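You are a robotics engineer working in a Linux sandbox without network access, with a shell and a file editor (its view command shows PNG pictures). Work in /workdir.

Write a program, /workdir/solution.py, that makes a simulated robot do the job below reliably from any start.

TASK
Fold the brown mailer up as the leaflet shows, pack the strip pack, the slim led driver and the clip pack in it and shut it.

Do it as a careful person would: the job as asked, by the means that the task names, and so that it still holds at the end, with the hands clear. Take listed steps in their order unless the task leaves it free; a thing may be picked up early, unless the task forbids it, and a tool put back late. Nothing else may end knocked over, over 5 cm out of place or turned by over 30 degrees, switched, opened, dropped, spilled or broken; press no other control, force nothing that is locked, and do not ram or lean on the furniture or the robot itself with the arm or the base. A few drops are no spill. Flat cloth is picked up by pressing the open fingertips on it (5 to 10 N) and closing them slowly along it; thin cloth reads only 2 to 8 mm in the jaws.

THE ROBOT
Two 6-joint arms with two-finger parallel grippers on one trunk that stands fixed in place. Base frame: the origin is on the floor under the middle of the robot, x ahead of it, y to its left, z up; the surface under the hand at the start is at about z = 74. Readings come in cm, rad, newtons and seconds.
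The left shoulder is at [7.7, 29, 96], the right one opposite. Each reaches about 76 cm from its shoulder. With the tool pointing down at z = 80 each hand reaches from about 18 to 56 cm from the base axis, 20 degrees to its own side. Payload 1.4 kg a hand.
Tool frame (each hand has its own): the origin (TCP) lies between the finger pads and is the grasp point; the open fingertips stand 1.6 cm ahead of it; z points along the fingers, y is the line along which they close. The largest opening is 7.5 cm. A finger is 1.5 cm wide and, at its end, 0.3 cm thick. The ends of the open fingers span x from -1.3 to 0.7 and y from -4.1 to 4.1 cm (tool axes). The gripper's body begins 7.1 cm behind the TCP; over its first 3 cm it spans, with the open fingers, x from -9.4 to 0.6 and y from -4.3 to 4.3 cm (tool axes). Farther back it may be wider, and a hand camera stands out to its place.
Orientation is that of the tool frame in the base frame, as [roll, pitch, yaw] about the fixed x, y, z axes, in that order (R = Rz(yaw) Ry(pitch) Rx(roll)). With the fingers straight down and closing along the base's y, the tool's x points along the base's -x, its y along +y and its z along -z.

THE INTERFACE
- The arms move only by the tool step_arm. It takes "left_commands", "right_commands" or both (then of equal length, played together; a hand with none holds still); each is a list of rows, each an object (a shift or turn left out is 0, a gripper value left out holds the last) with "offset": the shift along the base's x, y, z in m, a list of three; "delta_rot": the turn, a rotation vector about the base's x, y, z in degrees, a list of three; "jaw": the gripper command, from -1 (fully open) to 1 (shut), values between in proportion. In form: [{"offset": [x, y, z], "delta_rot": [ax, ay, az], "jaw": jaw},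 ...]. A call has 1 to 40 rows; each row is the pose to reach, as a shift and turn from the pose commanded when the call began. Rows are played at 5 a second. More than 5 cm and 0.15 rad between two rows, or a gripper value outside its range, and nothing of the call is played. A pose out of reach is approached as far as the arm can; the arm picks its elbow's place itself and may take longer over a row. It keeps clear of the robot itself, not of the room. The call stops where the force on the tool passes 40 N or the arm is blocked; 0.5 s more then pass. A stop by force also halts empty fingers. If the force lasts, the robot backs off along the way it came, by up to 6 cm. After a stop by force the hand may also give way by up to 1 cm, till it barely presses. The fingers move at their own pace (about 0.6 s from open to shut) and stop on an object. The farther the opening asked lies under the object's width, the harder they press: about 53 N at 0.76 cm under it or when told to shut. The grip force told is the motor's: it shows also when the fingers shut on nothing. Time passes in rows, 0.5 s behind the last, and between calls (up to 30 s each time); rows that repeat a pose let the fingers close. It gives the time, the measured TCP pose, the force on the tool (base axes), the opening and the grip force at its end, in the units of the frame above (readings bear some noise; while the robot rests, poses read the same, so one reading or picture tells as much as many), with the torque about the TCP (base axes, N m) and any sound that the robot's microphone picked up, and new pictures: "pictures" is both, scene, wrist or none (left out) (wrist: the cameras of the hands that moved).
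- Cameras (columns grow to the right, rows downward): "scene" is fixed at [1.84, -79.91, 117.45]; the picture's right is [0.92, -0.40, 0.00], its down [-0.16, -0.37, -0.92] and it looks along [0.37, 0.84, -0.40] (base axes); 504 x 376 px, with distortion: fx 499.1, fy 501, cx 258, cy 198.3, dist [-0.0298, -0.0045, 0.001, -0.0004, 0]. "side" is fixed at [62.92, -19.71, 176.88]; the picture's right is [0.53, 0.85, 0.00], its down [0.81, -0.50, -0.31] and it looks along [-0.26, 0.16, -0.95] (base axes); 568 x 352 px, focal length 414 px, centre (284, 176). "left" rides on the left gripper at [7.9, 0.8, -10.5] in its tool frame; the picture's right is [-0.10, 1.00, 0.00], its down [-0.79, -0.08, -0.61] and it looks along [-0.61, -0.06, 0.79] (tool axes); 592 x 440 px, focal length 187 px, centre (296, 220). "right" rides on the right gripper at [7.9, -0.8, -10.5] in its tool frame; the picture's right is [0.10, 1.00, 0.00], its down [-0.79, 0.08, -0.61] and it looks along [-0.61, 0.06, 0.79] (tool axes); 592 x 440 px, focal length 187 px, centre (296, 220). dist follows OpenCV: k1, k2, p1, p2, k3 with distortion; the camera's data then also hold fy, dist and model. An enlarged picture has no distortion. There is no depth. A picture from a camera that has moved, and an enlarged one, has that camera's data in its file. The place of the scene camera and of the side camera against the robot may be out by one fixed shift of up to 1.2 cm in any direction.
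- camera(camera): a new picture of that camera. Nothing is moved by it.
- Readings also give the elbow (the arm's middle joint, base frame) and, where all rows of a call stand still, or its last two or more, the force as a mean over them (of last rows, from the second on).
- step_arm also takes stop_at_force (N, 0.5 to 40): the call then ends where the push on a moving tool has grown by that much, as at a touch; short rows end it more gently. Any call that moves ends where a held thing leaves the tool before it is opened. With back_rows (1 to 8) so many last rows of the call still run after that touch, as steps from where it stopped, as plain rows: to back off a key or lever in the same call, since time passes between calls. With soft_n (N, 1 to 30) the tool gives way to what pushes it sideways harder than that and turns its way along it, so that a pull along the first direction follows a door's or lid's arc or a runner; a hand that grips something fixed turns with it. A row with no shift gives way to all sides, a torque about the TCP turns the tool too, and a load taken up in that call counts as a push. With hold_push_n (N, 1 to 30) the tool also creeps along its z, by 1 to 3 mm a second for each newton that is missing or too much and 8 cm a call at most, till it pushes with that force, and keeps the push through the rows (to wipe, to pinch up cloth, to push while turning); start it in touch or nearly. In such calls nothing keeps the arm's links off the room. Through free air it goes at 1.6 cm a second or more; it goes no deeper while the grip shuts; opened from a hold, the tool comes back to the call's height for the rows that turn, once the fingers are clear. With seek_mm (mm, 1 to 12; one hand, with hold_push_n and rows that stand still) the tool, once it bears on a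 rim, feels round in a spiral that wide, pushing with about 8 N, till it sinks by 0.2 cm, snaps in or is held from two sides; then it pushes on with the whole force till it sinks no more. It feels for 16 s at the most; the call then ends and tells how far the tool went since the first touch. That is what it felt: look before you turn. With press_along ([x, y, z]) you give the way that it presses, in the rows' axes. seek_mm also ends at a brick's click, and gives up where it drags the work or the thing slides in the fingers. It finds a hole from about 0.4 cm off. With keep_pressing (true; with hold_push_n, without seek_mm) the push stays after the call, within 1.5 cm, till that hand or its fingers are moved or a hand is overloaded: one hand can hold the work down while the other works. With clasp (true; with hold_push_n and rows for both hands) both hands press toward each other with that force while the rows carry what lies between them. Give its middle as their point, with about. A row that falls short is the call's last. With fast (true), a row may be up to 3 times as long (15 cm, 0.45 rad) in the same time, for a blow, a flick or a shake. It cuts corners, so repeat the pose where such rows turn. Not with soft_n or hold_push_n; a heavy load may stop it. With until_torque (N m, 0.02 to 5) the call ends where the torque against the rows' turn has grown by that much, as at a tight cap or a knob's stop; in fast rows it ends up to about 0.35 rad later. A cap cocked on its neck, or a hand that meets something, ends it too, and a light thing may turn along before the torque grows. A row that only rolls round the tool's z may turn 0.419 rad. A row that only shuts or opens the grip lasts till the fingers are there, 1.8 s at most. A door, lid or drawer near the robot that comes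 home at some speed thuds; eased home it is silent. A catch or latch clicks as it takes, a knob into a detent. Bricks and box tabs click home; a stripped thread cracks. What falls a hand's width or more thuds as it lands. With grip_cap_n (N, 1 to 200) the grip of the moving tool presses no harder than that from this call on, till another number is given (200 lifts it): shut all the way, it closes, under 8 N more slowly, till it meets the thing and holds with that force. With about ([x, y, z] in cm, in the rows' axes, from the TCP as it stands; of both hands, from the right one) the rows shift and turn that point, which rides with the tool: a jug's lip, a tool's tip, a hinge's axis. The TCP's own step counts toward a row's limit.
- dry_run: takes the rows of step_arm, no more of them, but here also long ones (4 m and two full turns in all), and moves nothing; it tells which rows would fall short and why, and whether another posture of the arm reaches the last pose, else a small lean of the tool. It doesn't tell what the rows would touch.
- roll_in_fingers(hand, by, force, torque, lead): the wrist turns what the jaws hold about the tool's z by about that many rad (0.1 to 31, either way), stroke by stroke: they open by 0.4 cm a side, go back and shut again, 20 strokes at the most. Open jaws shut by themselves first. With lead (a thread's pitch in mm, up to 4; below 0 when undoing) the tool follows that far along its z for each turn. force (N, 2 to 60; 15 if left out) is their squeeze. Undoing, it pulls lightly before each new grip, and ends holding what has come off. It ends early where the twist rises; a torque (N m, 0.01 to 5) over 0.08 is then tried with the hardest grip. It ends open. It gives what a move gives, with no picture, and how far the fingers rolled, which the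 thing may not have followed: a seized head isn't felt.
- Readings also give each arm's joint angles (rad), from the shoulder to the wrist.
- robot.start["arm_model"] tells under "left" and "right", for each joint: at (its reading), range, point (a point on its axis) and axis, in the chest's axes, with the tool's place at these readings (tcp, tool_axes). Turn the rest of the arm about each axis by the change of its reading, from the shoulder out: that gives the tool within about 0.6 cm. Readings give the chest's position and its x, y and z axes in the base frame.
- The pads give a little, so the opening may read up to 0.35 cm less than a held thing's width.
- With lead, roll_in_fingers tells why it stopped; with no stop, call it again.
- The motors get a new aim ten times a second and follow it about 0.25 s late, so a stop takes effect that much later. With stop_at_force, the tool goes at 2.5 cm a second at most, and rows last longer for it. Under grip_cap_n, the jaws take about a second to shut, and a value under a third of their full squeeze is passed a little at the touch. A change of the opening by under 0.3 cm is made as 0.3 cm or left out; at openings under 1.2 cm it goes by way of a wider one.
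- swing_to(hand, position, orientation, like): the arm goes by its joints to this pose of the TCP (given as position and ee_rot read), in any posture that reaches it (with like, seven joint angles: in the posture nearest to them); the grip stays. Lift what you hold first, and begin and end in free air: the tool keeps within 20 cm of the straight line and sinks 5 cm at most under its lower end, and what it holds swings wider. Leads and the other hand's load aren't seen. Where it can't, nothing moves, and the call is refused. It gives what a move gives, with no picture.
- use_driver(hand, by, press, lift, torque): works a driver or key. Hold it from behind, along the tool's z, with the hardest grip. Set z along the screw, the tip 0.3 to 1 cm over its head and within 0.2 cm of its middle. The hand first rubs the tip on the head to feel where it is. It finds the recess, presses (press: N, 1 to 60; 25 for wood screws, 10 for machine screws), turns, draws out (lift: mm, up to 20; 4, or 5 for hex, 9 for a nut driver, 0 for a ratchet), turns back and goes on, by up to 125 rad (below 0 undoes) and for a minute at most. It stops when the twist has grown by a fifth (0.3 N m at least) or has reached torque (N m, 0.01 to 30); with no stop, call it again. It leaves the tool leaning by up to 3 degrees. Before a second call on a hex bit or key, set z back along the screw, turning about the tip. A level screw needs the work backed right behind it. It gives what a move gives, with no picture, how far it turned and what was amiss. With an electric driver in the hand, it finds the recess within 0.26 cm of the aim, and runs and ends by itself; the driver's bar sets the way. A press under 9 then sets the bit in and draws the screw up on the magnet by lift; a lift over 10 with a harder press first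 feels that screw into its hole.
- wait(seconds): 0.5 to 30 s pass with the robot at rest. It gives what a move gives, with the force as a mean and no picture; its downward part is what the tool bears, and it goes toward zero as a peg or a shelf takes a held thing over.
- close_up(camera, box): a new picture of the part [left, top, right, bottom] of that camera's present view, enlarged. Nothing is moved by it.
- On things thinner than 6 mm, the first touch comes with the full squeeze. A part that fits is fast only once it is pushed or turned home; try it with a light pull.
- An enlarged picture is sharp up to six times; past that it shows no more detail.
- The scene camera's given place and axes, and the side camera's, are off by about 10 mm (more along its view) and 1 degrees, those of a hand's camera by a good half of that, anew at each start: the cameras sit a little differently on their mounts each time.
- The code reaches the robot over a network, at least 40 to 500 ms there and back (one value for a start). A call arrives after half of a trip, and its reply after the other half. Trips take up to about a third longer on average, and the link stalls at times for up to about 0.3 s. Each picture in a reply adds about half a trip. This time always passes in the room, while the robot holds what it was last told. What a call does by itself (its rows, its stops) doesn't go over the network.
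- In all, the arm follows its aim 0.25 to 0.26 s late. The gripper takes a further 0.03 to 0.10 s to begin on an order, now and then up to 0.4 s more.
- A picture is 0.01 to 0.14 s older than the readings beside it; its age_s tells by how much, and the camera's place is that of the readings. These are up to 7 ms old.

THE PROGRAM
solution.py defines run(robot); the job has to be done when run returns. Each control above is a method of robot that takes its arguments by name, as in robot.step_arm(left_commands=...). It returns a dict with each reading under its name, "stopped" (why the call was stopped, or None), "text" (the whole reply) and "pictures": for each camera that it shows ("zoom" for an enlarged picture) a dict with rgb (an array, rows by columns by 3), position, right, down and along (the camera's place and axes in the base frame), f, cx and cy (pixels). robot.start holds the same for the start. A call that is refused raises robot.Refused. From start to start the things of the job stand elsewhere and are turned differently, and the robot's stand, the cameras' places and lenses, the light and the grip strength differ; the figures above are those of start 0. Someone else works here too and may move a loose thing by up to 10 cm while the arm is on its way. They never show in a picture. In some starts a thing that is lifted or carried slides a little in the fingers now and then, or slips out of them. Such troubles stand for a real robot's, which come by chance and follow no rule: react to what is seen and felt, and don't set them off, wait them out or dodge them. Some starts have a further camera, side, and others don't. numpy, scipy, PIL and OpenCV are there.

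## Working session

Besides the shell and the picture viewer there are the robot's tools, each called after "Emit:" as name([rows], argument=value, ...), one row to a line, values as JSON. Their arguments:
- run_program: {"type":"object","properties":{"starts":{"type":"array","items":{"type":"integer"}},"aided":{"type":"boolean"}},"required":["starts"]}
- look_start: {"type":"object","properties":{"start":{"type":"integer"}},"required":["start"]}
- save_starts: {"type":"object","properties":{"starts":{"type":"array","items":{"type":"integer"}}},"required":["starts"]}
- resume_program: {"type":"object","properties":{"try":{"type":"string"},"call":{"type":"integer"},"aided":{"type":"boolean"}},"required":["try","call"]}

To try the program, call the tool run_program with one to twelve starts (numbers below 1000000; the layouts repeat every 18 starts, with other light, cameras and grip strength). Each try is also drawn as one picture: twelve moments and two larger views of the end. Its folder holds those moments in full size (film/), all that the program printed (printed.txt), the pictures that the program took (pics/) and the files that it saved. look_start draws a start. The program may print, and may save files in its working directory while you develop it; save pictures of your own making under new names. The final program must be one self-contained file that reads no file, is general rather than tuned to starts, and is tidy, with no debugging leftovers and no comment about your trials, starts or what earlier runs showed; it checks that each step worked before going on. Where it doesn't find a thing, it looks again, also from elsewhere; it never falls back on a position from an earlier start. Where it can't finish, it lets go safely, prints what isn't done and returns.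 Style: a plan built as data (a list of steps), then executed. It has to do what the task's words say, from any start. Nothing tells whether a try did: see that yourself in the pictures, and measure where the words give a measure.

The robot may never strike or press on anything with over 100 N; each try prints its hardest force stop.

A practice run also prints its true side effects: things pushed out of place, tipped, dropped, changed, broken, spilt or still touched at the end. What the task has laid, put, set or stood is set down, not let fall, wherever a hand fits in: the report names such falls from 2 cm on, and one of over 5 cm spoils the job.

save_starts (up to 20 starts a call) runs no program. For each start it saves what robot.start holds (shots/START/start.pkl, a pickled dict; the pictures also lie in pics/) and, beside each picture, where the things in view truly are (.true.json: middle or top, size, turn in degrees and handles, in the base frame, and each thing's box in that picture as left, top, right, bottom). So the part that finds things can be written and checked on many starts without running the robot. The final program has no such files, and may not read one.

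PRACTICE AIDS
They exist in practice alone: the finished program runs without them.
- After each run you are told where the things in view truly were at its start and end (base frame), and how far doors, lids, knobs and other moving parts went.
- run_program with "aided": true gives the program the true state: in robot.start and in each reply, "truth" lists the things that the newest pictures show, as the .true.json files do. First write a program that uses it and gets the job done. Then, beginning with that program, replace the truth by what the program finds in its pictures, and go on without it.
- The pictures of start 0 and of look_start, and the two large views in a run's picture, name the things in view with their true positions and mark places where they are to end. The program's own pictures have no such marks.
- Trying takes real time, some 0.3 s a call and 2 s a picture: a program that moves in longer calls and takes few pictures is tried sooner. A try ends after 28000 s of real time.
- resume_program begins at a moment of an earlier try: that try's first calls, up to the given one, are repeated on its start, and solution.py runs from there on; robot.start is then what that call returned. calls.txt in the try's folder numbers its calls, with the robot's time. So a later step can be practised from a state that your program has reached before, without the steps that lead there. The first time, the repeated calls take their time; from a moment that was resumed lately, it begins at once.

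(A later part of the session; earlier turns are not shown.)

```bash
cd /workdir && cat src/g_pack.py src/h_shut.py src/i_plan.py; cat build.py; cat dev/harness.py 2>/dev/null | head -220
```

```text
# ---------------------------------------------------------------------------------- packing

SQUEEZE = 20
# For each thing: u and v where it is set down, v where it is let go, its turn, the tilt that keeps
# the hand clear of the lid, and the slant of the hand on it. v counts toward the driver's side.
BERTHS = {'strip pack': (1.7, 0, 0, -90, 18, 15), 'clip pack': (2.4, -3.2, -3.2, 0, 0, 42),
          'slim led driver': (2.8, 3.9, 2.3, -90, 22, 15)}
SEARCH = ((36, 28), (36, -28), (56, 28), (56, -28), (50, 6), (28, 10), (28, -10), (40, 46), (40, -46), (50, -10))


def hand_for(place):
    return 'left' if place[1, 3] > -4 else 'right'


def overlook(x, y):
    """A pose from which the hand's camera sees that part of the table."""
    return tool([np.clip(x + 3, 30, 43), np.clip(y, -44, 44), TABLE + 18], lean(0, np.interp(x, [36, 60], [0, 28])), -U)


def survey(job, x, y):
    hand = hand_for(flat(x, y, 0))
    ways = {hand: overlook(x, y)}
    if abs(job.true(OTHER[hand])[1, 3] - y) < 28:
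        ways[OTHER[hand]] = overlook(36, -34 * SIDE[hand])
    job.travel(ways, {hand: OPEN}, step=4, hold=1)
    return job.view(hand)


def look_for_thing(job, name, near=None):
    """Looks where the thing was last, then over the whole table."""
    for x, y in ([near[:2, 3]] if near is not None else []) + list(SEARCH):
        view = survey(job, x, y)
        for other in THINGS:
            place = find_thing(view, other) if other == name or other not in job.things else None
            if place is not None:
                job.things[other] = place
            if place is not None and other == name:
                return
    raise Trouble(f'the {name} was not found')


def find_things(job):
    for name in THINGS:
        if name not in job.things:
            look_for_thing(job, name)


def thing_grip(turn, slant, tilt=0):
    """A grip from above in a thing's own frame; with no turn, the fingers close across its width."""
    along = cos(slant) * lean(90, tilt) + sin(slant) * U
    height = 0.3 + 0.7 * abs(sin(slant)) + 2.6 * abs(sin(tilt))
    return flat(0, 0, turn, 0) @ tool([0, 0, height], along, -U)


def packing_grips(name):
    return [(turn, BERTHS[name][-1], 0) for turn in (0, 180)]


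def approach(frame):
    return [shifted(backed(frame, 8), [-0.15 * (frame[0, 3] - 35), 0, 5]), backed(frame, 8), frame]


def choose_grip(job, hand, place, grips, inmost=-np.inf):
    """Of the grips (turn, slant, tilt) that the hand can reach, the one that keeps it best off the room."""
    choices = []
    for grip in grips:
        way = approach(place @ thing_grip(*grip))
        hull = apply(way[-1], HULL)
        margin = min(job.arms[hand].margin(frame) for frame in way)
        overhang = max(0, hull[:, 0].max() - max(place[0, 3] + 2, 55))
        if margin > 0.12 and overhang < 6 and (SIDE[hand] * hull[:, 1]).min() > inmost:
            choices.append((overhang + abs(grip[2]) / 4 + abs(grip[1] - 15) / 30 - 4 * min(margin, 0.5), grip))
    return min(choices)[1] if choices else None


def pick(job, hand, name, grips):
    """Takes a thing, after a last look at it. Gives the hand's pose in the thing's frame, or None."""
    for _ in range(5):
        place = job.things[name]
        grip = choose_grip(job, hand, place, grips)
        if grip is None:
            return None
        held, width = thing_grip(*grip), THINGS[name][0][0 if grip[0] % 180 else 1]
        job.travel({hand: approach(place @ held)[:2]}, {hand: OPEN}, step=4, hold=1)
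        seen = find_thing(job.view(hand), name)
        if seen is None:
            job.travel({hand: approach(place @ held)[0]})
            look_for_thing(job, name, place)
            continue
        job.things[name] = seen = seen @ flat(0, 0, 180 * (seen[:2, 0] @ place[:2, 0] < 0), 0)
        if np.linalg.norm(seen[:3, 3] - place[:3, 3]) > 2.5 or seen[:2, 0] @ place[:2, 0] < cos(15):
            continue
        job.travel({hand: [backed(seen @ held, 3), seen @ held]}, {hand: min(OPEN, width + 2.4)}, step=1.5, hold=1)
        job.travel({hand: seen @ held}, {hand: 0}, hold=5, grip_cap_n=SQUEEZE)
        if abs(job.width(hand) - width) < 0.6:
            lag = (inverse(seen) @ job.true(hand) - held)[:3, 3]
            return shifted(held, lag - (lag @ held[:3, 1]) * held[:3, 1])
        job.travel({hand: seen @ held}, {hand: OPEN}, hold=2, grip_cap_n=200)
        job.travel({hand: backed(seen @ held, 8)})
    raise Trouble(f'the {name} could not be picked up')


def release(job, hand, way_out):
    job.travel({hand: job.arms[hand].true(job.aims[hand])}, {hand: job.width(hand) + 1}, hold=3, grip_cap_n=200)
    job.travel({hand: way_out})


def in_the_way(job, name, place):
    """Whether a thing at this place lies where the blank or the hands will pass."""
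    corners = apply(place, corners_of(name, (0,)))
    around = np.concatenate([corners + 3 * heading(azimuth) for azimuth in range(0, 360, 45)])
    swept = any((panel_at(apply(inverse(blend(job.place, MIDDLE, share)), around)) >= 0).any()
                for share in np.linspace(0, 1, 6))
    by_ear = np.abs(apply(inverse(job.place), corners)[:, :2] - [13, 20 * SIDE[first_grip(job)[0]]]) < 11
    by_box = np.abs(corners[:, :2] - [42, 0]) < [22, 32]
    return swept or by_ear.all(1).any() or by_box.all(1).any()


def find_parking(job, hand, name):
    """Free places for a thing, the best first."""
    length, width, _ = THINGS[name][0]
    area = [(x, y, 0) for x in np.linspace(-length / 2 - 2, length / 2 + 2, 25)
            for y in np.linspace(-width / 2 - 2.5, width / 2 + 2.5, 15)]
    spots = [flat(x, y * SIDE[hand], yaw) for x in range(30, 53, 2) for y in range(35, 54, 2) for yaw in (0, -20, 20)]
    spots.sort(key=lambda spot: np.hypot(spot[0, 3] - 40, 0.6 * (abs(spot[1, 3]) - 35)) + abs(yaw_of(spot)) / 4)
    points, body = np.array([apply(spot, area) for spot in spots]), apply(job.things[name], corners_of(name))
    bare = np.any([bare_table(survey(job, x, 42 * SIDE[hand]), points, body) for x in (44, 31)], 0).mean(1) > 0.99
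    spots = list(islice((spot for spot in compress(spots, bare) if is_ready(job, hand, name, spot)), 12))
    require(spots, f'there is no room to set the {name} aside')
    return spots


def is_ready(job, hand, name, place):
    """Whether a thing at this place is off the mailer's way, and can be taken from there for packing."""
    return not in_the_way(job, name, place) and choose_grip(job, hand, place, packing_grips(name), 17)


def set_aside(job, name):
    for _ in range(4):
        hand = hand_for(job.things[name])
        if is_ready(job, hand, name, job.things[name]):
            return
        spots = find_parking(job, hand, name)
        turns = (0, 180, 90, 270) if THINGS[name][0][0] < 6 else (0, 180)
        held = pick(job, hand, name, [(turn, slant, tilt) for turn in turns for slant in (-15, 0, 15, 30, 42)
                                      for tilt in (0, 8, -8, 16, -16, 24, -24)])
        require(held is not None, f'the {name} is out of reach')
        spot = max((spot @ flat(0, 0, turn, 0) for spot in spots for turn in (0, 180)),
                   key=lambda place: min(0.2, job.arms[hand].margin(backed(place @ held, 3))))
        job.travel({hand: [shifted(job.true(hand), 3 * UP), shifted(spot @ held, 3 * UP)]})
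        if job.width(hand) > 1:
            job.travel({hand: spot @ held}, step=1, hold=1)
        release(job, hand, [backed(spot @ held, 2), shifted(backed(spot @ held, 2), 8 * UP)])
        look_for_thing(job, name, spot)
    raise Trouble(f'the {name} could not be set aside')


def berth(job, hand, name, held):
    """The poses of a hand that holds a thing where it is set down and where it is let go."""
    u, first, last, turn, tilt, _ = BERTHS[name]
    side = SIDE[hand_for(job.things['slim led driver'])]
    lowest = CARD + 0.05 + THINGS[name][0][1] / 2 * sin(tilt)
    turn = turn * SIDE[hand] + 180 * (held[0, 0] > 0)
    return [mirrored(hand, hinge([u, 0, lowest], -V, tilt) @ flat(u, side * v, turn, lowest) @ held) for v in (first, last)]


def pack(job, name):
    for _ in range(4):
        hand = hand_for(job.things[name])
        job.move_both(dict.fromkeys(SIDE, ASIDE), step=4)
        held = pick(job, hand, name, packing_grips(name))
        require(held is not None, f'the {name} is out of reach')
        first, last = berth(job, hand, name, held)
        over = shifted(first, [-2.5, 0, 8])
        job.travel({hand: shifted(job.true(hand), 3 * UP)})
        job.move(hand, [pose([over[0, 3], 21, 5.5], over[:3, :3]), pose([over[0, 3], 19, over[2, 3]], over[:3, :3]), over])
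        job.view(hand)
        if job.width(hand) > 1:
            job.move(hand, [shifted(first, [-0.3, 0, 3]), first, last], step=1.2, hold=1)
            release(job, hand, job.to_room(hand, np.array([shifted(last, [-0.3, 0, 3]), over])))
            if name == 'strip pack':
                slide_to_front(job, hand)
            job.move(hand, PEEK, 6, hold=1)
            job.view(hand)
            job.move(hand, ASIDE, step=4)
            job.look({'back': (90, 2)})
            return
        job.move(hand, ASIDE, step=4)
        look_for_thing(job, name, job.things[name])
    raise Trouble(f'the {name} could not be packed')


def slide_to_front(job, hand):
    """The lid keeps a hand that holds a thing from the front of the box; shut fingers get there."""
    job.move(hand, nudger(1.5, 6), 0, hold=1)
    job.move(hand, [nudger(4.4, 3), nudger(4.4, 1), nudger(2.3, 1), nudger(1, 1.1), nudger(-1.1, 1)], step=0.8, hold=1)
    job.move(hand, [nudger(0, 1.2), nudger(0, 9)])


# -------------------------------------------------------------------------- shutting the lid

def hold_lid(job, hand):
    job.move_both(dict.fromkeys(SIDE, LOOKOUT), step=4)
    for _ in range(3):
        job.look({'back': (job.angles['back'], 2), 'lid': (0, 2)})
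        grip = lid_grip(job.angles['back'])
        job.move(hand, [shifted(backed(grip, 10), [-8, 3, 2]), backed(grip, 10)], 5, step=3)
        job.move(hand, grip, step=1.5)
        if job.grip(hand, grip):
            return
        job.let_go(hand, 5, 10)
    raise Trouble('the lid could not be gripped')


def fold_tuck(job, hand):
    def sweep(tuck):
        return tuck_sweep(job.angles['back'], tuck)[0]

    def push(tuck, force):
        frame, way = tuck_sweep(job.angles['back'], tuck)
        return job.pushing(hand, frame, force * way)

    for _ in range(3):
        start = sweep(-20)
        job.move(hand, [shifted(start, [-2, 12, 3]), shifted(start, [0, 6, 3]), start], 0, step=3)
        job.move(hand, [push(0, 5), push(15, 10), push(25, 13)], step=0.7, hold=2)
        job.move(hand, [push(45, 11), push(65, 9), push(85, 7), push(100, 5), push(112, 4)], step=0.8, hold=1)
        job.move(hand, [sweep(100), sweep(75), sweep(45), shifted(sweep(40), [-2, 9, 5])], step=1.5)
        job.move(hand, LOOKOUT, step=4)
        job.look({'back': (job.angles['back'], 2), 'tuck': (55, 25)})
        if job.angles['tuck'] > 40:
            return
    raise Trouble('the tuck flap did not fold')


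def fold_wing(job, hand):
    """Rolls a wing right over onto the lid, and ends with both squeezed together."""
    def push(wing, gap):
        frame, width, way = wing_roller(job.angles['back'], wing, gap)
        force = 0.7 * crease_force(wing, 10.5, 4.5) * way
        return job.pushing(hand, frame, force * [wing <= 90, 1, 1]), width

    start = wing_roller(job.angles['back'], -18, 0.5)[0]
    job.move(hand, [shifted(start, [-2, 7, 5]), shifted(start, [0, 4, 2]), start], 0, step=3)
    for stages in ([(0, 0.6), (20, 0.6), (45, 0.6), (60, 0.6), (75, 0.6), (90, 0.6)],
                   [(105, 0.4), (120, 0.2), (135, 0.1), (150, 0), (162, 0)]):
        job.move(hand, *zip(*(push(*stage) for stage in stages)), step=0.8, hold=1)


def leave_wing(job, hand):
    way, widths, _ = zip(*(wing_roller(job.angles['back'], wing, gap) for wing, gap in (
        (150, 0.2), (125, 0.4), (100, 0.6), (70, 0.8))))
    job.move(hand, [*way, shifted(way[-1], [0, 5, 3])], [*widths, widths[-1]], step=1.5)
    job.angles[hand + ' wing'] = 97


def fold_wings(job, hand):
    """The hand begins while the other holds the lid; then its own grip holds the lid in turn."""
    fold_wing(job, hand)
    job.let_go(OTHER[hand], 4, 9)
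    fold_wing(job, OTHER[hand])
    leave_wing(job, hand)
    leave_wing(job, OTHER[hand])
    job.move_both(dict.fromkeys(SIDE, LOOKOUT), step=4)
    job.look({'back': (90, 2), 'lid': (0, 3), 'tuck': (job.angles['tuck'], 5),
              'left wing': (97, 10), 'right wing': (97, 10)})


def shut_lid(job, hand):
    """The fingers cup lid and tuck flap and lead the flap in, while the other hand backs the box."""
    helper = OTHER[hand]
    job.move(helper, [shifted(backed(backstop(1.5), 9), [-6, 3, 8]), shifted(backed(backstop(1.5), 9), 2 * UP),
                      backstop(1.5), backstop(0.1)], 0)
    start, width = lid_cup(0, 40, 0, 2)
    job.move(hand, [shifted(start, [-3, 8, 1]), shifted(start, [-1, 3, 1]), start], width, step=3)
    job.move(hand, *zip(*(lid_cup(*stage) for stage in (
        (2, 58, 0, 2), (15, 64, 0, 1.6), (28, 76, 0, 1.2), (40, 88, 2, 0.5)))), step=0.8, hold=1)
    lag = {hand: np.zeros(3), helper: np.zeros(3)}
    for stage in ((45, 99, 9, 0), (50, 108, 17, 0), (54, 115, 23, 0), (60, 115, 27, 0), (66, 114, 30, 0)):
        cup, width = lid_cup(*stage)
        goals = {hand: cup, helper: backstop(0)}
        job.move_both({name: shifted(goals[name], lag[name]) for name in SIDE}, {hand: width}, step=0.6, hold=1)
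        for name in SIDE:
            lag[name] += 0.8 * (apply(goals[name], FINGER_END) - apply(job.at(name), FINGER_END))
            lag[name] = np.clip(lag[name], -0.6, 0.6)
    stages = ((70, 22, 5), (76, 8, 6.2), (83, 0, 7.4), (90, 0, 7.4), (96, 0, 7.4))
    job.move(hand, [shifted(lid_press(*stage), [-0.3, 0, -0.2]) for stage in stages],
             [stage[2] for stage in stages], step=0.5, hold=15)
    job.move(hand, shifted(lid_press(90, 0, 7.4), 6 * UP), step=1)
    job.move(helper, [backstop(1.5), shifted(backed(backstop(1.5), 9), 4 * UP)])
    job.move_both(dict.fromkeys(SIDE, LOOKOUT), step=4)
    job.look({'lid': (88, 25), 'tuck': (90, 20)})


# --------------------------------------------------------------------------------- the plan

def withdraw(job):
    job.move_both(dict.fromkeys(SIDE, shifted(LOOKOUT, [0, 5, 3])), dict.fromkeys(SIDE, OPEN), step=4)


PLAN = [
    ('find the blank', calibrate),
    ('find the things', find_things),
    *[(f'set the {name} aside', set_aside, name) for name in THINGS],
    ('bring the blank near', bring_blank_near),
    ('raise the back wall', raise_back_wall),
    ('crease the back wall', crease_back_wall),
    ('raise the front wall', raise_front_wall),
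    ('centre the mailer', centre_mailer),
    ('fold the right ears', fold_ears, 'right'),
    ('change hands', change_hands, 'right'),
    ('fold the left ears', fold_ears, 'left'),
    ('hold both walls', hold_both_walls, 'left'),
    ('lock the right side', lock_side, 'right'),
    ('hold the right side', hold_locked_side, 'right'),
    ('lock the left side', lock_side, 'left'),
    ('let go of the box', let_go_of_box, 'right'),
    *[(f'pack the {name}', pack, name) for name in BERTHS],
    ('hold the lid', hold_lid, 'left'),
    ('fold the tuck flap', fold_tuck, 'right'),
    ('fold the wings', fold_wings, 'right'),
    ('shut the lid', shut_lid, 'right'),
    ('withdraw', withdraw),
]


def run(robot):
    job = Job(robot)
    for number, (_, step, *arguments) in enumerate(PLAN):
        try:
            step(job, *arguments)
        except (Trouble, robot.Refused) as trouble:
            print(f'Stopped, because {trouble}. Not done:', ', '.join(title for title, *_ in PLAN[number:]))
            return
"""python3 build.py [final] [KEY=value ...]: joins src/*.py into solution.py (with the dev harness unless final)"""
import glob,sys
src=''.join(open(f).read() for f in sorted(glob.glob('/workdir/src/*.py')))
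open('/workdir/dev/main.py','w').write(src)
if 'final' in sys.argv: open('/workdir/solution.py','w').write(src)
elif 'only' not in sys.argv:
    opts=dict(a.split('=',1) for a in sys.argv[1:] if '=' in a)
    open('/workdir/solution.py','w').write(src+'\n\nOPT=%r\n'%opts+open('/workdir/dev/harness.py').read())
# ---- development harness: logging, truth, resume, data set
import builtins, os, pickle, sys, time, traceback, zlib


def log(*a):
    with open('log.txt', 'a') as f: builtins.print(*a, file=f)


def fmt(a, n=1): return '[' + ' '.join('%.*f' % (n, x) for x in np.ravel(a)) + ']'


def short(n): return n.replace('left ', 'L').replace('right ', 'R').replace('front ear', 'fe').replace('back ear', 'be')


def panel_name(n):
    return n[13:].replace('wall top', 'top').replace(' wall', '').replace('lid wing', 'wing').replace(' flap', '')


class H:
    n = 0; truth = {}; fresh = {}; gauge = np.eye(4); title = ''; shown = {}; looks = 0; views = []; box = None


def true_place():
    T = H.fresh
    m = H.truth.get('brown mailer')
    ref = {'front wall': (-5.9, 0), 'back wall': (5.9, 0), 'left outer wall': (0, 9.84), 'right outer wall': (0, -9.84)}
    A, Q = [], []
    if 'brown mailer' in T: A.append((0, 0)); Q.append(m['centre'][:2])
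    for k, p in ref.items():
        if 'brown mailer ' + k in T: A.append(p); Q.append(T['brown mailer ' + k]['pivot'][:2])
    if m is None or not A or (len(A) < 2 and 'brown mailer' not in T): return H.box
    A = np.array(A) @ [1, 1j]; Q = np.array(Q) @ [1, 1j]
    z = np.sum((Q - Q.mean()) * np.conj(A - A.mean())) + (20 if 'brown mailer' in T else 0) * np.exp(1j * np.radians(m['yaw'] + 90))
    a = np.angle(z); c = Q.mean() - A.mean() * np.exp(1j * a)
    if m['tilt'] > 3 and 'brown mailer back wall' in T:
        c = np.array(T['brown mailer back wall']['pivot'][:2]) @ [1, 1j] - 5.9 * np.exp(1j * a)
    H.box = flat(c.real, c.imag, np.degrees(a))
    return H.box


def true_angles():
    A = {panel_name(k): t['now'] for k, t in H.truth.items() if k.startswith('brown mailer ') and 'now' in t}
    if 'brown mailer' in H.truth: A['base'] = H.truth['brown mailer']['tilt']
    return A


def xyz(P): return [P[0, 3], P[1, 3], yaw_of(P)]


def note(reply):
    if 'truth' in reply:
        H.fresh = {t['name']: t for t in reply['truth']}
        H.truth.update(H.fresh)


def where():
    s = [f for f in traceback.extract_stack() if f.name not in (
        'where', 'h_travel', 'h_look', 'move', 'move_both', 'run', '<module>', 'h_run') and 'solution' in f.filename or 'main.py' in f.filename and f.name not in ('move', 'move_both')]
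    return '/'.join('%s:%d' % (f.name, f.lineno) for f in s[-2:]) if s[-1].name in ('grip', 'let_go', 'settle', 'release', 'bend') else '%s:%d' % (s[-1].name, s[-1].lineno)


_call, _travel, _look, _view = Job.call, Job.travel, Job.look, Job.view


def h_call(job, control, **k):
    H.n += 1
    reply = _call(job, control, **k)
    note(reply)
    if control == 'camera': H.picture = reply['pictures'][k['camera']]
    odd = [l for l in reply['text'].split('\n') if l.strip() and not l.startswith(('clock', 'left_', 'right_', 'chest', 'left joints', 'right joints', 'stops so far'))]
    if odd and control not in ('camera', 'close_up'): log('   !! #%d' % H.n, control, str(odd)[:330])
    return reply


def changes():
    out = []
    A = true_angles()
    for k, v in A.items():
        if abs(v - H.shown.get(k, 0)) >= 1.5: out.append('%s=%.0f' % (short(k), v)); H.shown[k] = v
    for k in THINGS:
        if k in H.truth:
            t = H.truth[k]; p = np.r_[t['centre'], t['yaw'], t['tilt']]
            if k not in H.shown or np.abs((p - H.shown[k]) / [1, 1, 1, 10, 10]).max() > .25: out.append('%s%s' % (k[:2], fmt(p))); H.shown[k] = p
    return ' '.join(out)


def h_travel(job, ways, widths=None, **k):
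    try:
        return _travel(job, ways, widths, **k)
    finally:
        out = ['#%d %.0fs' % (H.n, job.reading['clock']), where()]
        for hand in ways:
            p = apply(job.at(hand), FINGER_END)
            F = job.place[:3, :3].T @ job.reading.get(hand + '_mean force', job.reading[hand + '_force']) * [1, SIDE[hand], 1]
            out += [hand[0].upper() + fmt(p), 'lag' + fmt(p - apply(job.aim(hand), FINGER_END)), 'F' + fmt(F, 0), 'w%.2f' % job.width(hand)]
        if H.truth and true_place() is not None:
            e = xyz(inverse(job.place) @ H.gauge @ H.box)
            if np.abs(np.array(e) / [1, 1, 5]).max() > .25: out.append('box' + fmt(e))
            out.append(changes())
        log(*out)


def h_view(job, hand):
    view = _view(job, hand)
    p = dict(H.picture); p['rgb'] = cv2.imencode('.png', np.ascontiguousarray(p['rgb']))[1]
    H.views.append(dict(hand=hand, picture=p, pose=view.pose, hand_pose=job.true(hand), width=job.width(hand), read=job.read(hand),
                        truth=dict(H.truth), fresh=list(H.fresh), gauge=H.gauge, where=where(), n=H.n, title=H.title))
    with open('views.pkl', 'ab') as f: pickle.dump(H.views[-1], f)
    return view


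def h_look(job, *a, **k):
    H.views = []; before = (job.place.copy(), dict(job.angles)); t0 = time.process_time(); spot = where()
    try:
        return _look(job, *a, **k)
    finally:
        doubts = (a[0] if a else k.get('doubts')) or {}
        out = ['  LOOK', spot, '%.1fs' % (time.process_time() - t0)]
        if H.truth and true_place() is not None:
            P, A = H.gauge @ H.box, true_angles()
            e = xyz(inverse(job.place) @ P)
            out += ['err' + fmt(e, 2)] + ['%s %.0f/%.0f' % (short(n), job.angles[n], A.get(n, np.nan)) for n in doubts]
            with open('looks.pkl', 'ab') as f: pickle.dump(dict(where=spot, title=H.title, n=[v['n'] for v in H.views], before=before, args=(a, k), place=P, angles=A, got=(job.place, dict(job.angles))), f)
            if OPT.get('fix'):
                if np.abs(np.array(e) / [1, 1, 6]).max() > .45: out.append('FIXED place'); job.place = P
                for n, (_, doubt) in doubts.items():
                    if n in A and abs(job.angles[n] - A[n]) > (3 if n in ('back', 'base', 'front') else 6): out.append('FIXED ' + short(n)); job.angles[n] = A[n]
        else:
            out += [fmt(xyz(job.place))] + ['%s %.0f' % (short(n), job.angles[n]) for n in doubts]
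        log(*out, getattr(job, 'quality', ''))


Job.call, Job.travel, Job.look, Job.view = h_call, h_travel, h_look, h_view


def probe(job, hand):
    v = job.view(hand); A = {**job.angles, **true_angles()}
    f = Fit([v], H.gauge @ true_place(), A, dict.fromkeys(PANELS, 0.01), 0.001, (1., .04))
    T = job.from_room(hand, f.cameras[0] @ inverse(job.arms[hand].mount)); R = job.at(hand)
    log('   probe', hand, 'tip seen-read', fmt(apply(T, FINGER_END) - apply(R, FINGER_END), 2), 'rot', fmt(np.degrees(rotation_vector(T[:3, :3] @ R[:3, :3].T))), f.matches, round(f.support, 2))


Job.probe = probe


def state_key(r): return np.array([r['clock'], *r['left_position'], *r['right_position']])


def save(job, number):
    job.call('wait', seconds=.5)
    state = {k: v for k, v in job.__dict__.items() if k not in ('robot', 'reading', 'arms')}
    arms = {h: (a.given_mount, a.errors) for h, a in job.arms.items()}
    hs = {k: getattr(H, k) for k in ('n', 'truth', 'gauge', 'shown', 'box')}
    pickle.dump((number, PLAN[number][0] if number < len(PLAN) else '', state, arms, hs), open('/workdir/states2/%s.pkl' % '_'.join(map(str, state_key(job.reading))), 'wb'))
    log('=== call %d, %.0f s: %s' % (H.n, job.reading['clock'], PLAN[number][0] if number < len(PLAN) else 'END'))


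def restore(robot):
    job = Job.__new__(Job); job.robot, job.reading = robot, robot.start
    num = lambda f: np.array([float(a) for a in f[:-4].split('_')])
    f = min(os.listdir('/workdir/states2'), key=lambda f: np.abs(num(f) - state_key(robot.start)).sum())
    number, title, state, arms, hs = pickle.load(open('/workdir/states2/' + f, 'rb'))
    log('resumed', f, 'off', fmt(num(f) - state_key(robot.start), 2))
    job.__dict__.update(state); job.arms = {}
    for k, v in DEFAULTS().items(): job.__dict__.setdefault(k, v)
    for h, (m, e) in arms.items(): job.arms[h] = Arm(h, m); job.arms[h].set_errors(e)
    for k, v in hs.items(): setattr(H, k, v)
    titles = [p[0] for p in PLAN]
    return job, titles.index(OPT['at'].replace('_', ' ')) if 'at' in OPT else titles.index(title) if title in titles else number


def DEFAULTS(): return {}


def run(robot):
    os.makedirs('/workdir/states2', exist_ok=True)
    if robot.start['clock'] > 0: job, first = restore(robot)
    else: job, first = Job(robot), 0
    note(robot.start)
    for number in range(first, len(PLAN) + 1):
        if number > first: save(job, number)
        if number == len(PLAN): break
        H.title, step, *arguments = PLAN[number]
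        if H.title.replace(' ', '_') == OPT.get('until'): break
        try:
            step(job, *arguments)
        except (Trouble, robot.Refused) as trouble:
            log('STOPPED', H.title, repr(trouble)); print('STOPPED', H.title, repr(trouble)); break
        except Exception:
            log('CRASH', traceback.format_exc()); print('CRASH', traceback.format_exc()[-600:]); break
        if number == 0:
            for h, a in job.arms.items(): log(h, 'foot', fmt(a.errors[:3]), fmt(np.degrees(a.errors[3:6])), 'joints', fmt(np.degrees(a.errors[6:12])), 'mount', fmt(a.errors[12:15], 2), fmt(np.degrees(a.errors[15:])))
            if H.truth and true_place() is not None:
                H.gauge = job.place @ inverse(H.box); log('gauge', fmt(xyz(inverse(H.box) @ job.place), 2), 'blank', fmt(xyz(H.box)))
    if H.truth: log('final', {short(k): round(v) for k, v in true_angles().items()})
```

```bash
cd /workdir && cat S F; cat dev/vw.py; cat tmp/t4.py; cat dev/mock2.py; ls; ls runs 2>/dev/null | tail; sed -n 1,60p dev/cl.py
```

```text
#!/bin/bash
# short summary of the newest N runs (or of run numbers given after N)
if [ $# -gt 1 ]; then shift; ds=$(for r in "$@"; do ls -d /workdir/runs/$(printf %03d $r)_*/; done); else ds=$(ls -d /workdir/runs/*/ | tail -${1:-1}); fi
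for d in $ds; do echo "## $d"; python3 - "$d" <<'P'
import sys,re
L=open(sys.argv[1]+'log.txt').read().split('\n');steps=[];last=None
for l in L:
    m=re.match(r'=== call (\d+), (\d+) s: (.*)',l)
    if m:
        if last: steps.append('%s@%s/%d'%(''.join(w[:3] for w in last[2].split() if w!='the'),last[0],int(m[2])-int(last[1])))
        last=m.groups()
    elif re.search('STOPPED|CRASH|FIXED|gauge|^final|NOTE',l) or '!!' in l and not re.search('click, click|as much as was asked|left the tool',l): print(l[:210])
print(' '.join(steps),'| last',last)
P
done
#!/bin/bash
# ./F rundir from to [width]: log between two step titles
sed 's/lag\[[-0. 1]*\] //g' runs/$1/log.txt | awk "/: $2/,/${3:-zzzz}/" | cut -c1-${4:-190}
"""offline views: load(run) -> list of dicts with 'view'; looks(run)"""
import sys,pickle,glob;sys.path.insert(0,'/workdir/dev');sys.path.insert(0,'/workdir/tmp')
import numpy as np,cv2
from main import *
from mont import mont
def stream(f):
    out=[]
    try:
        with open(f,'rb') as h:
            while True: out.append(pickle.load(h))
    except (EOFError,FileNotFoundError): return out
def rundir(r): return sorted(glob.glob('/workdir/runs/%03d_*'%r))[0] if isinstance(r,int) else r
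def mk(d):
    p=dict(d['picture']);p['rgb']=cv2.imdecode(p['rgb'],1);v=View(p);v.raw=p['rgb'];v.pose=d['pose'];v.mark_gripper(d['hand_pose'],d['width']);return v
def views(r): return stream(rundir(r)+'/views.pkl')
def looks(r):
    V={d['n']:d for d in views(r)};L=stream(rundir(r)+'/looks.pkl')
    for l in L: l['raw']=[V[n] for n in l['n']];l['run']=rundir(r).split('/')[-1]
    return L
def show(ims,cols=3,scale=1,f='/workdir/tmp/a.png'): cv2.imwrite(f,mont([np.ascontiguousarray(i[...,::-1]) for i in ims],cols,scale))
def thing_truth(d,n):
    t=d['truth'][n];return d['gauge']@flat(*t['centre'][:2],t['yaw'],t['centre'][2]-THINGS[n][0][2]/2)
import sys,time;sys.path.insert(0,'/workdir/dev')
from vw import *
R={n:[] for n in THINGS};miss=[];bad=[];t0=time.time();N=0
for r in sorted(glob.glob('/workdir/runs/0[78][0789]_*')):
  for d in views(r):
    if not d['title'].startswith(('find the th','set','pack')): continue
    v=mk(d)
    for name in THINGS:
        if name not in d['truth']: continue
        t=d['truth'][name];P=thing_truth(d,name);lv=74.27 if 74.2<P[2,3]<74.45 else 74;N+=1
        f=find_thing(v,name,lv)
        px=v.pixels(apply(P,corners_of(name)));vis=(sample(v.gripper,px[None])==0).all() and t['tilt']<2 and P[2,3]<74.45 and name in d['fresh'];dist=np.linalg.norm(v.pose[:3,3]-P[:3,3])
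        if f is None:
            if vis and dist<45: miss.append((r[-11:],d['n'],name[:5],round(dist)))
            continue
        e=inverse(P)@f;y=(yaw_of(e)+90)%180-90
        if np.linalg.norm(e[:2,3])>1.2 or abs(y)>8: bad.append((r[-11:],d['n'],name[:5],round(dist),np.round(e[:2,3],1).tolist(),round(y),round(P[2,3],1)))
        else: R[name].append([dist,*e[:2,3],y])
print('%.2f s each'%((time.time()-t0)/N))
for n,a in R.items():
    a=np.array(a)
    for m in (a[:,0]<28,a[:,0]>=28): print(n,m.sum(),np.sqrt((a[m,1:]**2).mean(0)).round(2))
print('missed',miss);print('bad',bad)
"""kinematic mock of the whole plan: python3 dev/mock2.py [layout...] [-v]"""
import sys,pickle,traceback;sys.path.insert(0,'/workdir/dev')
import numpy as np
import main as M
from main import *
import clear,card
lay=pickle.load(open('/workdir/tmp/lay.pkl','rb'));IT=pickle.load(open('/workdir/tmp/items.pkl','rb'))
V_='-v' in sys.argv
def where():
    s=[f for f in traceback.extract_stack() if 'main.py' in f.filename and f.name not in('move','move_both','travel','play','grip','let_go','settle','release')]
    return '%s:%d'%(s[-1].name,s[-1].lineno)
def sim(s):
    st=pickle.load(open(f'/workdir/shots/{s}/start.pkl','rb'))
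    class R:
        start=st
        class Refused(Exception): pass
    job=Job(R);job.reading=dict(st);job.place=flat(*lay[s]);true_things={n:flat(*v) for n,v in IT[s].items()};job.things=dict(true_things);W={h:7.5 for h in SIDE};T=[0];held={}
    job.reading['text']=''
    def play(rows,widths,**o):
        out=[]
        for h,way in rows.items():
            m=[job.arms[h].margin(f) for f in way];k=int(np.argmin(m))
            if m[k]<.08:
                try:q=job.arms[h].joints(way[k]);j=np.argmin(np.minimum(q-Arm.LOW,Arm.HIGH-q))+1
                except Trouble:j=0
                out.append('%s margin %.2f j%d row %d/%d'%(h,m[k],j,k,len(way)))
        n=len(next(iter(rows.values())));worst=9;xmin=99
        for k in sorted({*range(0,n,2),n-1}):
            P={h:clear.hand_parts(h,rows[h][k] if h in rows else job.aims[h],widths[h][k] if h in widths else W[h],np.eye(4)) for h in SIDE}
            if np.linalg.norm(P['left']['rail'].mean(0)-P['right']['rail'].mean(0))<32: worst=min(worst,clear.gap(*P.values()))
            for h in rows:
                A=np.concatenate([v for n_,v in P[h].items() if n_!='arm']);A=A[(A[:,2]<95)&(np.abs(A[:,1])<40)]
                if len(A): xmin=min(xmin,A[:,0].min())
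        for h,way in rows.items():
            for n_,p in true_things.items():
                if h in held and held[h][0]==n_: continue
                d=9
                for k in range(n):
                    if np.linalg.norm(way[k][:3,3]-p[:3,3])>22: continue
                    A=np.concatenate(list(clear.hand_parts(h,way[k],widths[h][k] if h in widths else W[h],np.eye(4)).values()))
                    Q=np.abs(apply(inverse(p),A)-[0,0,THINGS[n_][0][2]/2])-np.array(THINGS[n_][0])/2;d=min(d,np.linalg.norm(np.maximum(Q,0),axis=1).min())
                if d<1.5 and not any(k in where() for k in('pick','set_aside','pack')): out.append('%s near %s %.1f'%(h,n_,d))
        if V_ and 'pick' in where() and 'grip_cap_n' in o: out.append('%s at %s tool %s x %s'%(h,np.round(way[-1][:3,3]),np.round(way[-1][:3,2],2),np.round(way[-1][:3,0],1)))
        if worst<1.5: out.append('gap %.1f'%worst)
        
        for h,way in rows.items():
            job.aims[h]=way[-1];job.reading[h+'_position']=way[-1][:3,3];job.reading[h+'_ee_rot']=Rotation.from_matrix(way[-1][:3,:3]).as_euler('xyz')
            if h in widths:
                W[h]=widths[h][-1];near=[n_ for n_,p in true_things.items() if np.linalg.norm(p[:3,3]-way[-1][:3,3])<3.5]
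                if W[h]==0 and near and 'grip_cap_n' in o:
                    held[h]=(near[0],inverse(way[-1])@true_things[near[0]]);W[h]=THINGS[near[0]][0][int(abs(way[-1][:3,1]@true_things[near[0]][:3,1])>.7)]
                elif h in held and o.get('grip_cap_n')==200:
                    n_,rel=held.pop(h);p=way[-1]@rel;true_things[n_]=flat(*p[:2,3],yaw_of(p))
                    out.append('put %s %s'%(n_[:5],np.round(p[:2,3])))
                job.reading[h+'_width']=max(W[h],.7 if any(k in where() for k in('locked','wing','seat')) else .2)
        T[0]+=n*.2+.9
        out=[o_ for o_ in out if V_ or not('0.01 j6' in o_ or '0.04 j4' in o_ or 'put' in o_ and 'pack:' in where())]
        if out: print('  ',where(),*out)
        return False
    job.play=play;type(job).heard=property(lambda s:'click click',lambda s,v:None);job.call=lambda c,**k:{'text':''};job.view=lambda h:T.__setitem__(0,T[0]+.3)
    def look(doubts=None,*a,**k): job.angles.update({n:g for n,(g,_) in (doubts or {}).items()})
    job.look=look
    M.find_thing=lambda v,n,*a:true_things[n];M.bare_table=lambda v,p,body:np.all([(np.abs(apply(inverse(q),p)[...,:2])>np.array(THINGS[n][0][:2])/2).any(-1) for n,q in true_things.items() if np.linalg.norm(q[:2,3]-body.mean(0)[:2])>1],0)&(panel_at(apply(inverse(job.place),p))<0)&(np.abs(p[...,1])<56)
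    M.find_blank=lambda v:(job.place,1);M.find_fingertips=lambda *a:None;M.solve_errors=lambda *a:np.zeros(14)
    class F:
        matches=0
        def __init__(s,*a):pass
    M.Fit=F
    print('layout',s,np.round(lay[s]),first_grip(job))
    for title,step,*a in PLAN:
        if V_: print(title,round(T[0]))
        if title.replace(' ','_') in sys.argv: break
        try: step(job,*a)
        except Trouble as t: print('  STOP',title,t);break
for s in [int(a) for a in sys.argv[1:] if a.isdigit()] or range(18): sim(s)
F
L
P
S
TR
build.py
dev
pics
runs
shots
solution.py
src
start0
states
states2
sub.py
tmp
078_start2
079_start0
079_start1
079_start14
080_start1
080_start11
080_start16
080_start3
080_start4
080_start7
"""clearance of poses from the new program: import *; rep(hand, pose (left-hand terms), width, angles, place)"""
import sys;sys.path.insert(0,'/workdir/dev')
import numpy as np, clear
from main import *
BOX={'front':90,'back':90,**{f'{h} {n}':90 for h in SIDE for n in('front ear','back ear','outer','top','inner')}}
def rep(T,w,A=BOX,place=flat(40.5,0,0),h='left',below=1.6,skip=()):
    return clear.report(h,mirrored(h,T),w,A,place,below,skip)
```

```bash
cd /workdir && sed -n 1,40p dev/clear.py; ./F 080_start4 "set the clip" zzz 260 | tail -12; grep -rhm1 -A3 "dry" runs/0[0-3]*/printed.txt 2>/dev/null | head -12; grep -l dry_run runs/*/calls.txt | head
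```

```text
"""offline clearance of a hand against the mailer and the table (mailer frame, z from the table)"""
import numpy as np
from kin import *
from card import *
def _line(a,b,g=.35): a,b=np.array(a,float),np.array(b,float);n=max(2,int(np.linalg.norm(b-a)/g)+1);return a+(b-a)*np.linspace(0,1,n)[:,None]
def _finger():
    P=[]
    for z in np.r_[np.arange(1.6,-6.4,-.3),-6.4]:
        x0=np.interp(-z,[-1.6,3.6,5.2],[-.45,-5.5,-9.4]);t=np.interp(-z,[-1.6,1,5.1],[.22,.65,2.5])
        c=[(x0,0,z),(.6,0,z),(.6,t,z),(x0,t,z)]
        for a,b in zip(c,c[1:]+c[:1]): P.append(_line(a,b,.5))
    return np.concatenate(P)
FINGER=_finger()
def _box(lo,hi,g=.8):
    A=[np.linspace(l,h,max(2,int((h-l)/g)+1)) for l,h in zip(lo,hi)];G=np.stack(np.meshgrid(*A),-1).reshape(-1,3)
    return G[(np.isclose(G,lo)|np.isclose(G,hi)).any(1)]
def _cyl(a,b,r,g=1.2):
    a,b=np.array(a,float),np.array(b,float);F=frame(b-a,[.3,.5,.81]);t=np.linspace(0,2*np.pi,14,endpoint=False)
    ring=np.cos(t)[:,None]*F[:,0]+np.sin(t)[:,None]*F[:,1]
    return np.concatenate([(_line(a,b,g)[:,None]+r*ring).reshape(-1,3),a+.5*r*ring,b+.5*r*ring])
RAIL=_box([-9.4,-4.4,-8.6],[.6,4.4,-6.4]);CYL=_cyl([-4.4,0,-8.6],[-4.4,0,-19.5],2.9)
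CAM={h:np.concatenate([_box([7.2,.8*s-1.1,-13.3],[9.6,.8*s+1.1,-10.6],.6),_line([-1.5,0,-12.3],[8,.8*s,-12.3])]) for h,s in SIDE.items()}
def hand_parts(h,T,w,W):
    near=FINGER[:,2]>.7;P={}
    for s,n in((1,'+'),(-1,'-')):
        f=FINGER*[1,s,1]+[0,s*w/2,0];P['tip'+n]=apply(T,f[near]);P['fin'+n]=apply(T,f[~near])
    P.update(rail=apply(T,RAIL),cyl=apply(T,CYL),cam=apply(T,CAM[h]))
    q=ik(h,W@T)
    if q is not None:
        _,ps,ax=fk(h,q,True);ps=apply(inv(W),ps);ax=ax@W[:3,:3];a=ax[4]*-SIDE[h]*-1
        P['j5']=_cyl(ps[4]+3*a,ps[4]+9*a,3.4);P['j4']=_cyl(ps[3]-4*ax[3],ps[3]+4*ax[3],3.6);P['arm']=_cyl(ps[2],ps[3],3.2,2.5)
    return P
def poly_dist(poly,Q):
    poly=np.asarray(poly,float);a=poly[:,None];d=np.roll(poly,-1,0)[:,None]-a;r=Q[None,:,:2]-a
    t=np.clip((r*d).sum(-1)/np.maximum((d*d).sum(-1),1e-9),0,1);e=np.linalg.norm(r-t[...,None]*d,axis=-1).min(0)
    e[inside(poly,Q[:,:2])]=0
    return np.hypot(e,Q[:,2])-TH/2
def clearance(h,T,w,ang,W,below=1.):
    F=frames(pose([0,0,TH/2]),ang);P=hand_parts(h,T,w,W);names=list(P);A=np.concatenate([P[n] for n in names]);lab=np.repeat(np.arange(len(names)),[len(P[n]) for n in names]);out={}
    for i,n in enumerate(names):
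=== call 72, 100 s: set the clip pack aside
#73 101s survey:1286 L[14.5 40.5 17.8] lag[-0.2 0.0 -0.2] F[6 1 1] w7.45 
#75 103s survey:1286 L[5.8 39.9 18.0] lag[0.1 -0.3 -0.0] F[3 0 -0] w7.45 
#77 108s pick:1345 L[-6.5 30.6 8.4] lag[-0.1 -0.0 0.2] F[0 -0 1] w7.45 
   !! #79 step_arm ["left hand out of reach, approached as far as the arm can: row 2 (row 2: the arm would meet the robot's body; short by 1.2 cm and 0.0 rad)"]
   !! #80 step_arm ["left hand out of reach, approached as far as the arm can: row 1 (row 1: the arm would meet the robot's body; short by 2.7 cm and 0.017 rad)"]
#80 110s pick:1354 L[-6.4 30.2 7.1] F[-1 1 2] w7.45 
STOPPED set the clip pack aside Trouble("row 1: the arm would meet the robot's body; short by 2.7 cm and 0.017 rad")
final {'Router': 0, 'Rbe': 0, 'Rtop': 0, 'Rinner': 0, 'Linner': 0, 'Ltop': 0, 'Rfe': 0, 'Louter': 0, 'back': 0, 'Lbe': 0, 'Rwing': 0, 'Lwing': 0, 'lid': 0, 'Lfe': 0, 'front': 0, 'tuck': 0, 'base': 0}
runs/003_start0/calls.txt
runs/016_start2/calls.txt
runs/028_start2/calls.txt
```

```bash
cd /workdir && ./F 080_start1 "pack the strip" zzz 200 | head -50
```

```text
=== call 263, 434 s: pack the strip pack
#264 435s pack:1431 L[-6.8 22.9 20.9] lag[0.2 -0.1 -0.1] F[-4 -1 -2] w0.00 R[-6.7 23.1 20.4] lag[0.3 0.1 -0.6] F[-3 -1 -2] w2.96 
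#265 437s pick:1345 R[-0.8 51.6 8.1] F[0 0 2] w7.49 
#267 440s pick:1354 R[1.2 51.3 0.4] lag[-0.2 -0.1 -0.0] F[-3 -2 1] w5.62 st[36.9 -49.5 74.8 1.0 0.0]
#268 443s pick:1355 R[1.4 51.4 0.4] F[-0 0 1] w3.16 st[36.9 -49.9 74.8 -3.0 0.0]
#269 444s pack:1436 R[1.3 51.4 3.2] lag[-0.1 -0.0 -0.2] F[-1 -1 -2] w3.16 st[36.8 -49.9 77.6 -3.0 0.0]
#270 450s pack:1437 R[-0.9 -0.3 9.1] lag[0.0 -0.3 -0.1] F[-3 4 0] w3.16 st[38.7 -4.3 83.2 88.0 19.0]
#272 453s pack:1440 R[1.7 -0.0 1.3] F[-1 -0 5] w3.12 st[40.5 -3.6 79.0 78.0 42.0]
#273 454s pack:1441/release:1365 R[1.8 -0.0 1.3] lag[0.2 -0.0 0.1] F[-2 2 4] w4.10 st[40.8 -3.7 78.7 78.0 38.0]
#274 456s pack:1441/release:1366 R[-0.7 0.0 9.0] lag[0.2 0.0 -0.2] F[3 -2 -1] w4.13 
#275 457s slide_to_front:1456 R[1.5 0.3 5.8] lag[-0.0 0.3 -0.2] F[-2 1 0] w0.00 
#276 462s slide_to_front:1457 R[-0.5 -0.3 1.1] lag[0.6 -0.3 0.1] F[-0 2 0] w0.00 front=89 st[38.3 -4.4 78.9 101.0 41.0]
#277 463s slide_to_front:1458 R[0.1 -0.1 8.6] lag[0.1 -0.1 -0.4] F[-0 -1 -2] w0.00 
#278 464s pack:1444 R[0.2 -4.2 9.9] lag[0.2 -0.2 -0.1] F[-4 6 -1] w6.01 
#280 468s pack:1446 R[-6.8 23.0 20.7] lag[0.2 0.0 -0.3] F[-0 -1 -2] w6.01 
  LOOK pack:1447 0.2s err[-0.05 -0.15 0.16] back 89/89 
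=== call 283, 470 s: pack the clip pack
#284 471s pack:1431 L[-6.8 22.9 20.9] lag[0.2 -0.1 -0.1] F[2 1 0] w0.00 R[-6.9 23.0 20.8] lag[0.1 -0.0 -0.2] F[-3 -1 -2] w6.01 
#285 474s pick:1345 L[-5.7 42.7 6.7] F[-1 1 2] w7.45 
#287 476s pick:1354 L[-0.2 42.2 0.6] lag[-0.2 -0.1 -0.1] F[-1 -0 2] w6.55 
#288 479s pick:1355 L[0.0 42.3 0.7] F[-0 0 1] w4.13 
#289 480s pack:1436 L[-0.2 42.5 3.5] lag[-0.2 0.2 -0.2] F[0 -0 -3] w4.13 cl[38.1 43.4 77.6 1.0 1.0]
   !! #290 step_arm ['stopped in row 8 (left hand): the held thing left the tool; the commanded pose is now the measured one']
#291 486s pack:1437 L[-0.0 -3.4 9.0] lag[0.1 -0.2 -0.0] F[-2 4 1] w0.00 cl[38.5 30.8 74.8 0.0 0.0]
#293 488s pack:1449 L[-7.0 22.8 21.0] lag[0.0 -0.2 -0.0] F[-2 -0 -1] w0.00 
#294 490s survey:1286 L[3.2 42.0 18.1] lag[0.2 -0.3 0.1] F[-4 -2 -1] w7.49 
#296 492s survey:1286 L[-0.8 27.3 17.9] F[5 -1 1] w7.49 
#298 494s pack:1431 L[-6.9 23.3 21.0] lag[0.1 0.3 -0.0] F[-2 -1 -1] w7.49 R[-7.0 23.1 20.9] F[1 -1 -1] w6.01 
#299 497s pick:1345 L[-5.8 30.2 6.7] F[0 1 2] w7.49 
#301 500s pick:1354 L[1.5 30.0 2.0] lag[1.7 0.3 1.2] F[-2 -0 8] w6.67 sl[41.9 35.9 74.9 2.0 0.0]
#302 503s pick:1355 L[0.1 29.9 1.0] lag[0.3 0.1 0.2] F[-1 0 5] w4.10 
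#303 504s pack:1436 L[-0.1 30.0 3.9] lag[-0.2 0.1 -0.0] F[-0 -0 -3] w4.10 cl[38.3 31.0 77.7 1.0 0.0]
#304 508s pack:1437 L[0.0 -3.3 9.2] F[-2 4 -1] w4.10 cl[39.4 -2.2 83.0 2.0 2.0]
#306 510s pack:1440 L[2.9 -3.2 1.6] lag[0.2 -0.0 0.3] F[-0 1 2] w4.10 box[1.0 -5.0 0.7] st[40.1 -9.0 78.9 114.0 41.0] cl[42.4 -1.8 75.3 2.0 2.0]
#307 512s pack:1441/release:1365 L[2.8 -3.3 1.5] lag[0.1 -0.1 0.3] F[-0 1 1] w5.11 box[1.0 -5.0 0.7] 
#308 514s pack:1441/release:1366 L[0.3 -3.1 9.1] lag[0.1 0.1 -0.2] F[1 -0 -2] w5.11 box[1.0 -4.9 0.8] 
#309 518s pack:1444 L[-0.0 -4.0 10.1] F[-2 3 -0] w6.01 box[1.0 -4.9 0.8] 
#311 522s pack:1446 L[-7.0 23.1 21.2] lag[-0.0 0.1 0.2] F[3 1 1] w6.01 box[1.0 -5.0 0.5] 
  LOOK pack:1447 0.2s err[-0.02 -0.19 -0.33] back 89/89 
=== call 314, 523 s: pack the slim led driver
#315 524s pack:1431 L[-7.1 23.0 21.2] lag[-0.1 -0.0 0.2] F[0 -0 1] w6.01 R[-7.0 22.9 20.8] lag[0.0 -0.1 -0.2] F[-2 -2 -2] w6.01 
#316 526s pick:1345 L[-2.1 39.2 8.4] lag[0.0 -0.2 0.2] F[1 0 1] w7.49 
#318 528s pick:1345 L[0.4 39.4 8.5] lag[-0.1 -0.1 0.3] F[0 -1 1] w7.49 
#320 531s pick:1354 L[2.6 39.5 0.5] F[-2 -0 2] w6.20 
#321 534s pick:1355 L[2.7 39.5 0.5] F[-1 -0 0] w3.74 
#322 535s pack:1436 L[2.5 39.6 3.4] F[2 -1 -4] w3.74 sl[41.7 35.9 77.7 2.0 0.0]
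#323 540s pack:1437 L[-0.0 3.9 9.6] lag[-0.2 0.0 0.1] F[2 -1 -2] w3.74 sl[40.8 0.5 83.9 -88.0 22.0]
#325 543s pack:1440 L[3.4 3.2 2.7] lag[0.8 0.9 1.2] F[-5 7 19] w3.78 sl[44.3 -0.1 77.5 -88.0 23.0]
#326 545s pack:1441/release:1365 L[3.8 2.7 2.9] lag[1.1 0.4 1.4] F[-4 4 18] w4.64 box[0.4 -0.5 -0.9] back=87 sl[44.9 -0.5 76.9 -89.0 0.0] cl[42.5 -2.3 75.1 2.0 0.0]
#327 546s pack:1441/release:1366 L[0.5 3.9 9.5] lag[0.4 -0.0 -0.0] F[4 -3 -2] w4.80 box[0.4 -0.5 -0.9] back=89 st[40.1 -9.2 78.8 118.0 40.0] sl[44.6 -0.6 76.9 -88.0 0.0] cl[42.2 -2.4 75.1 2.0 0.0]
```

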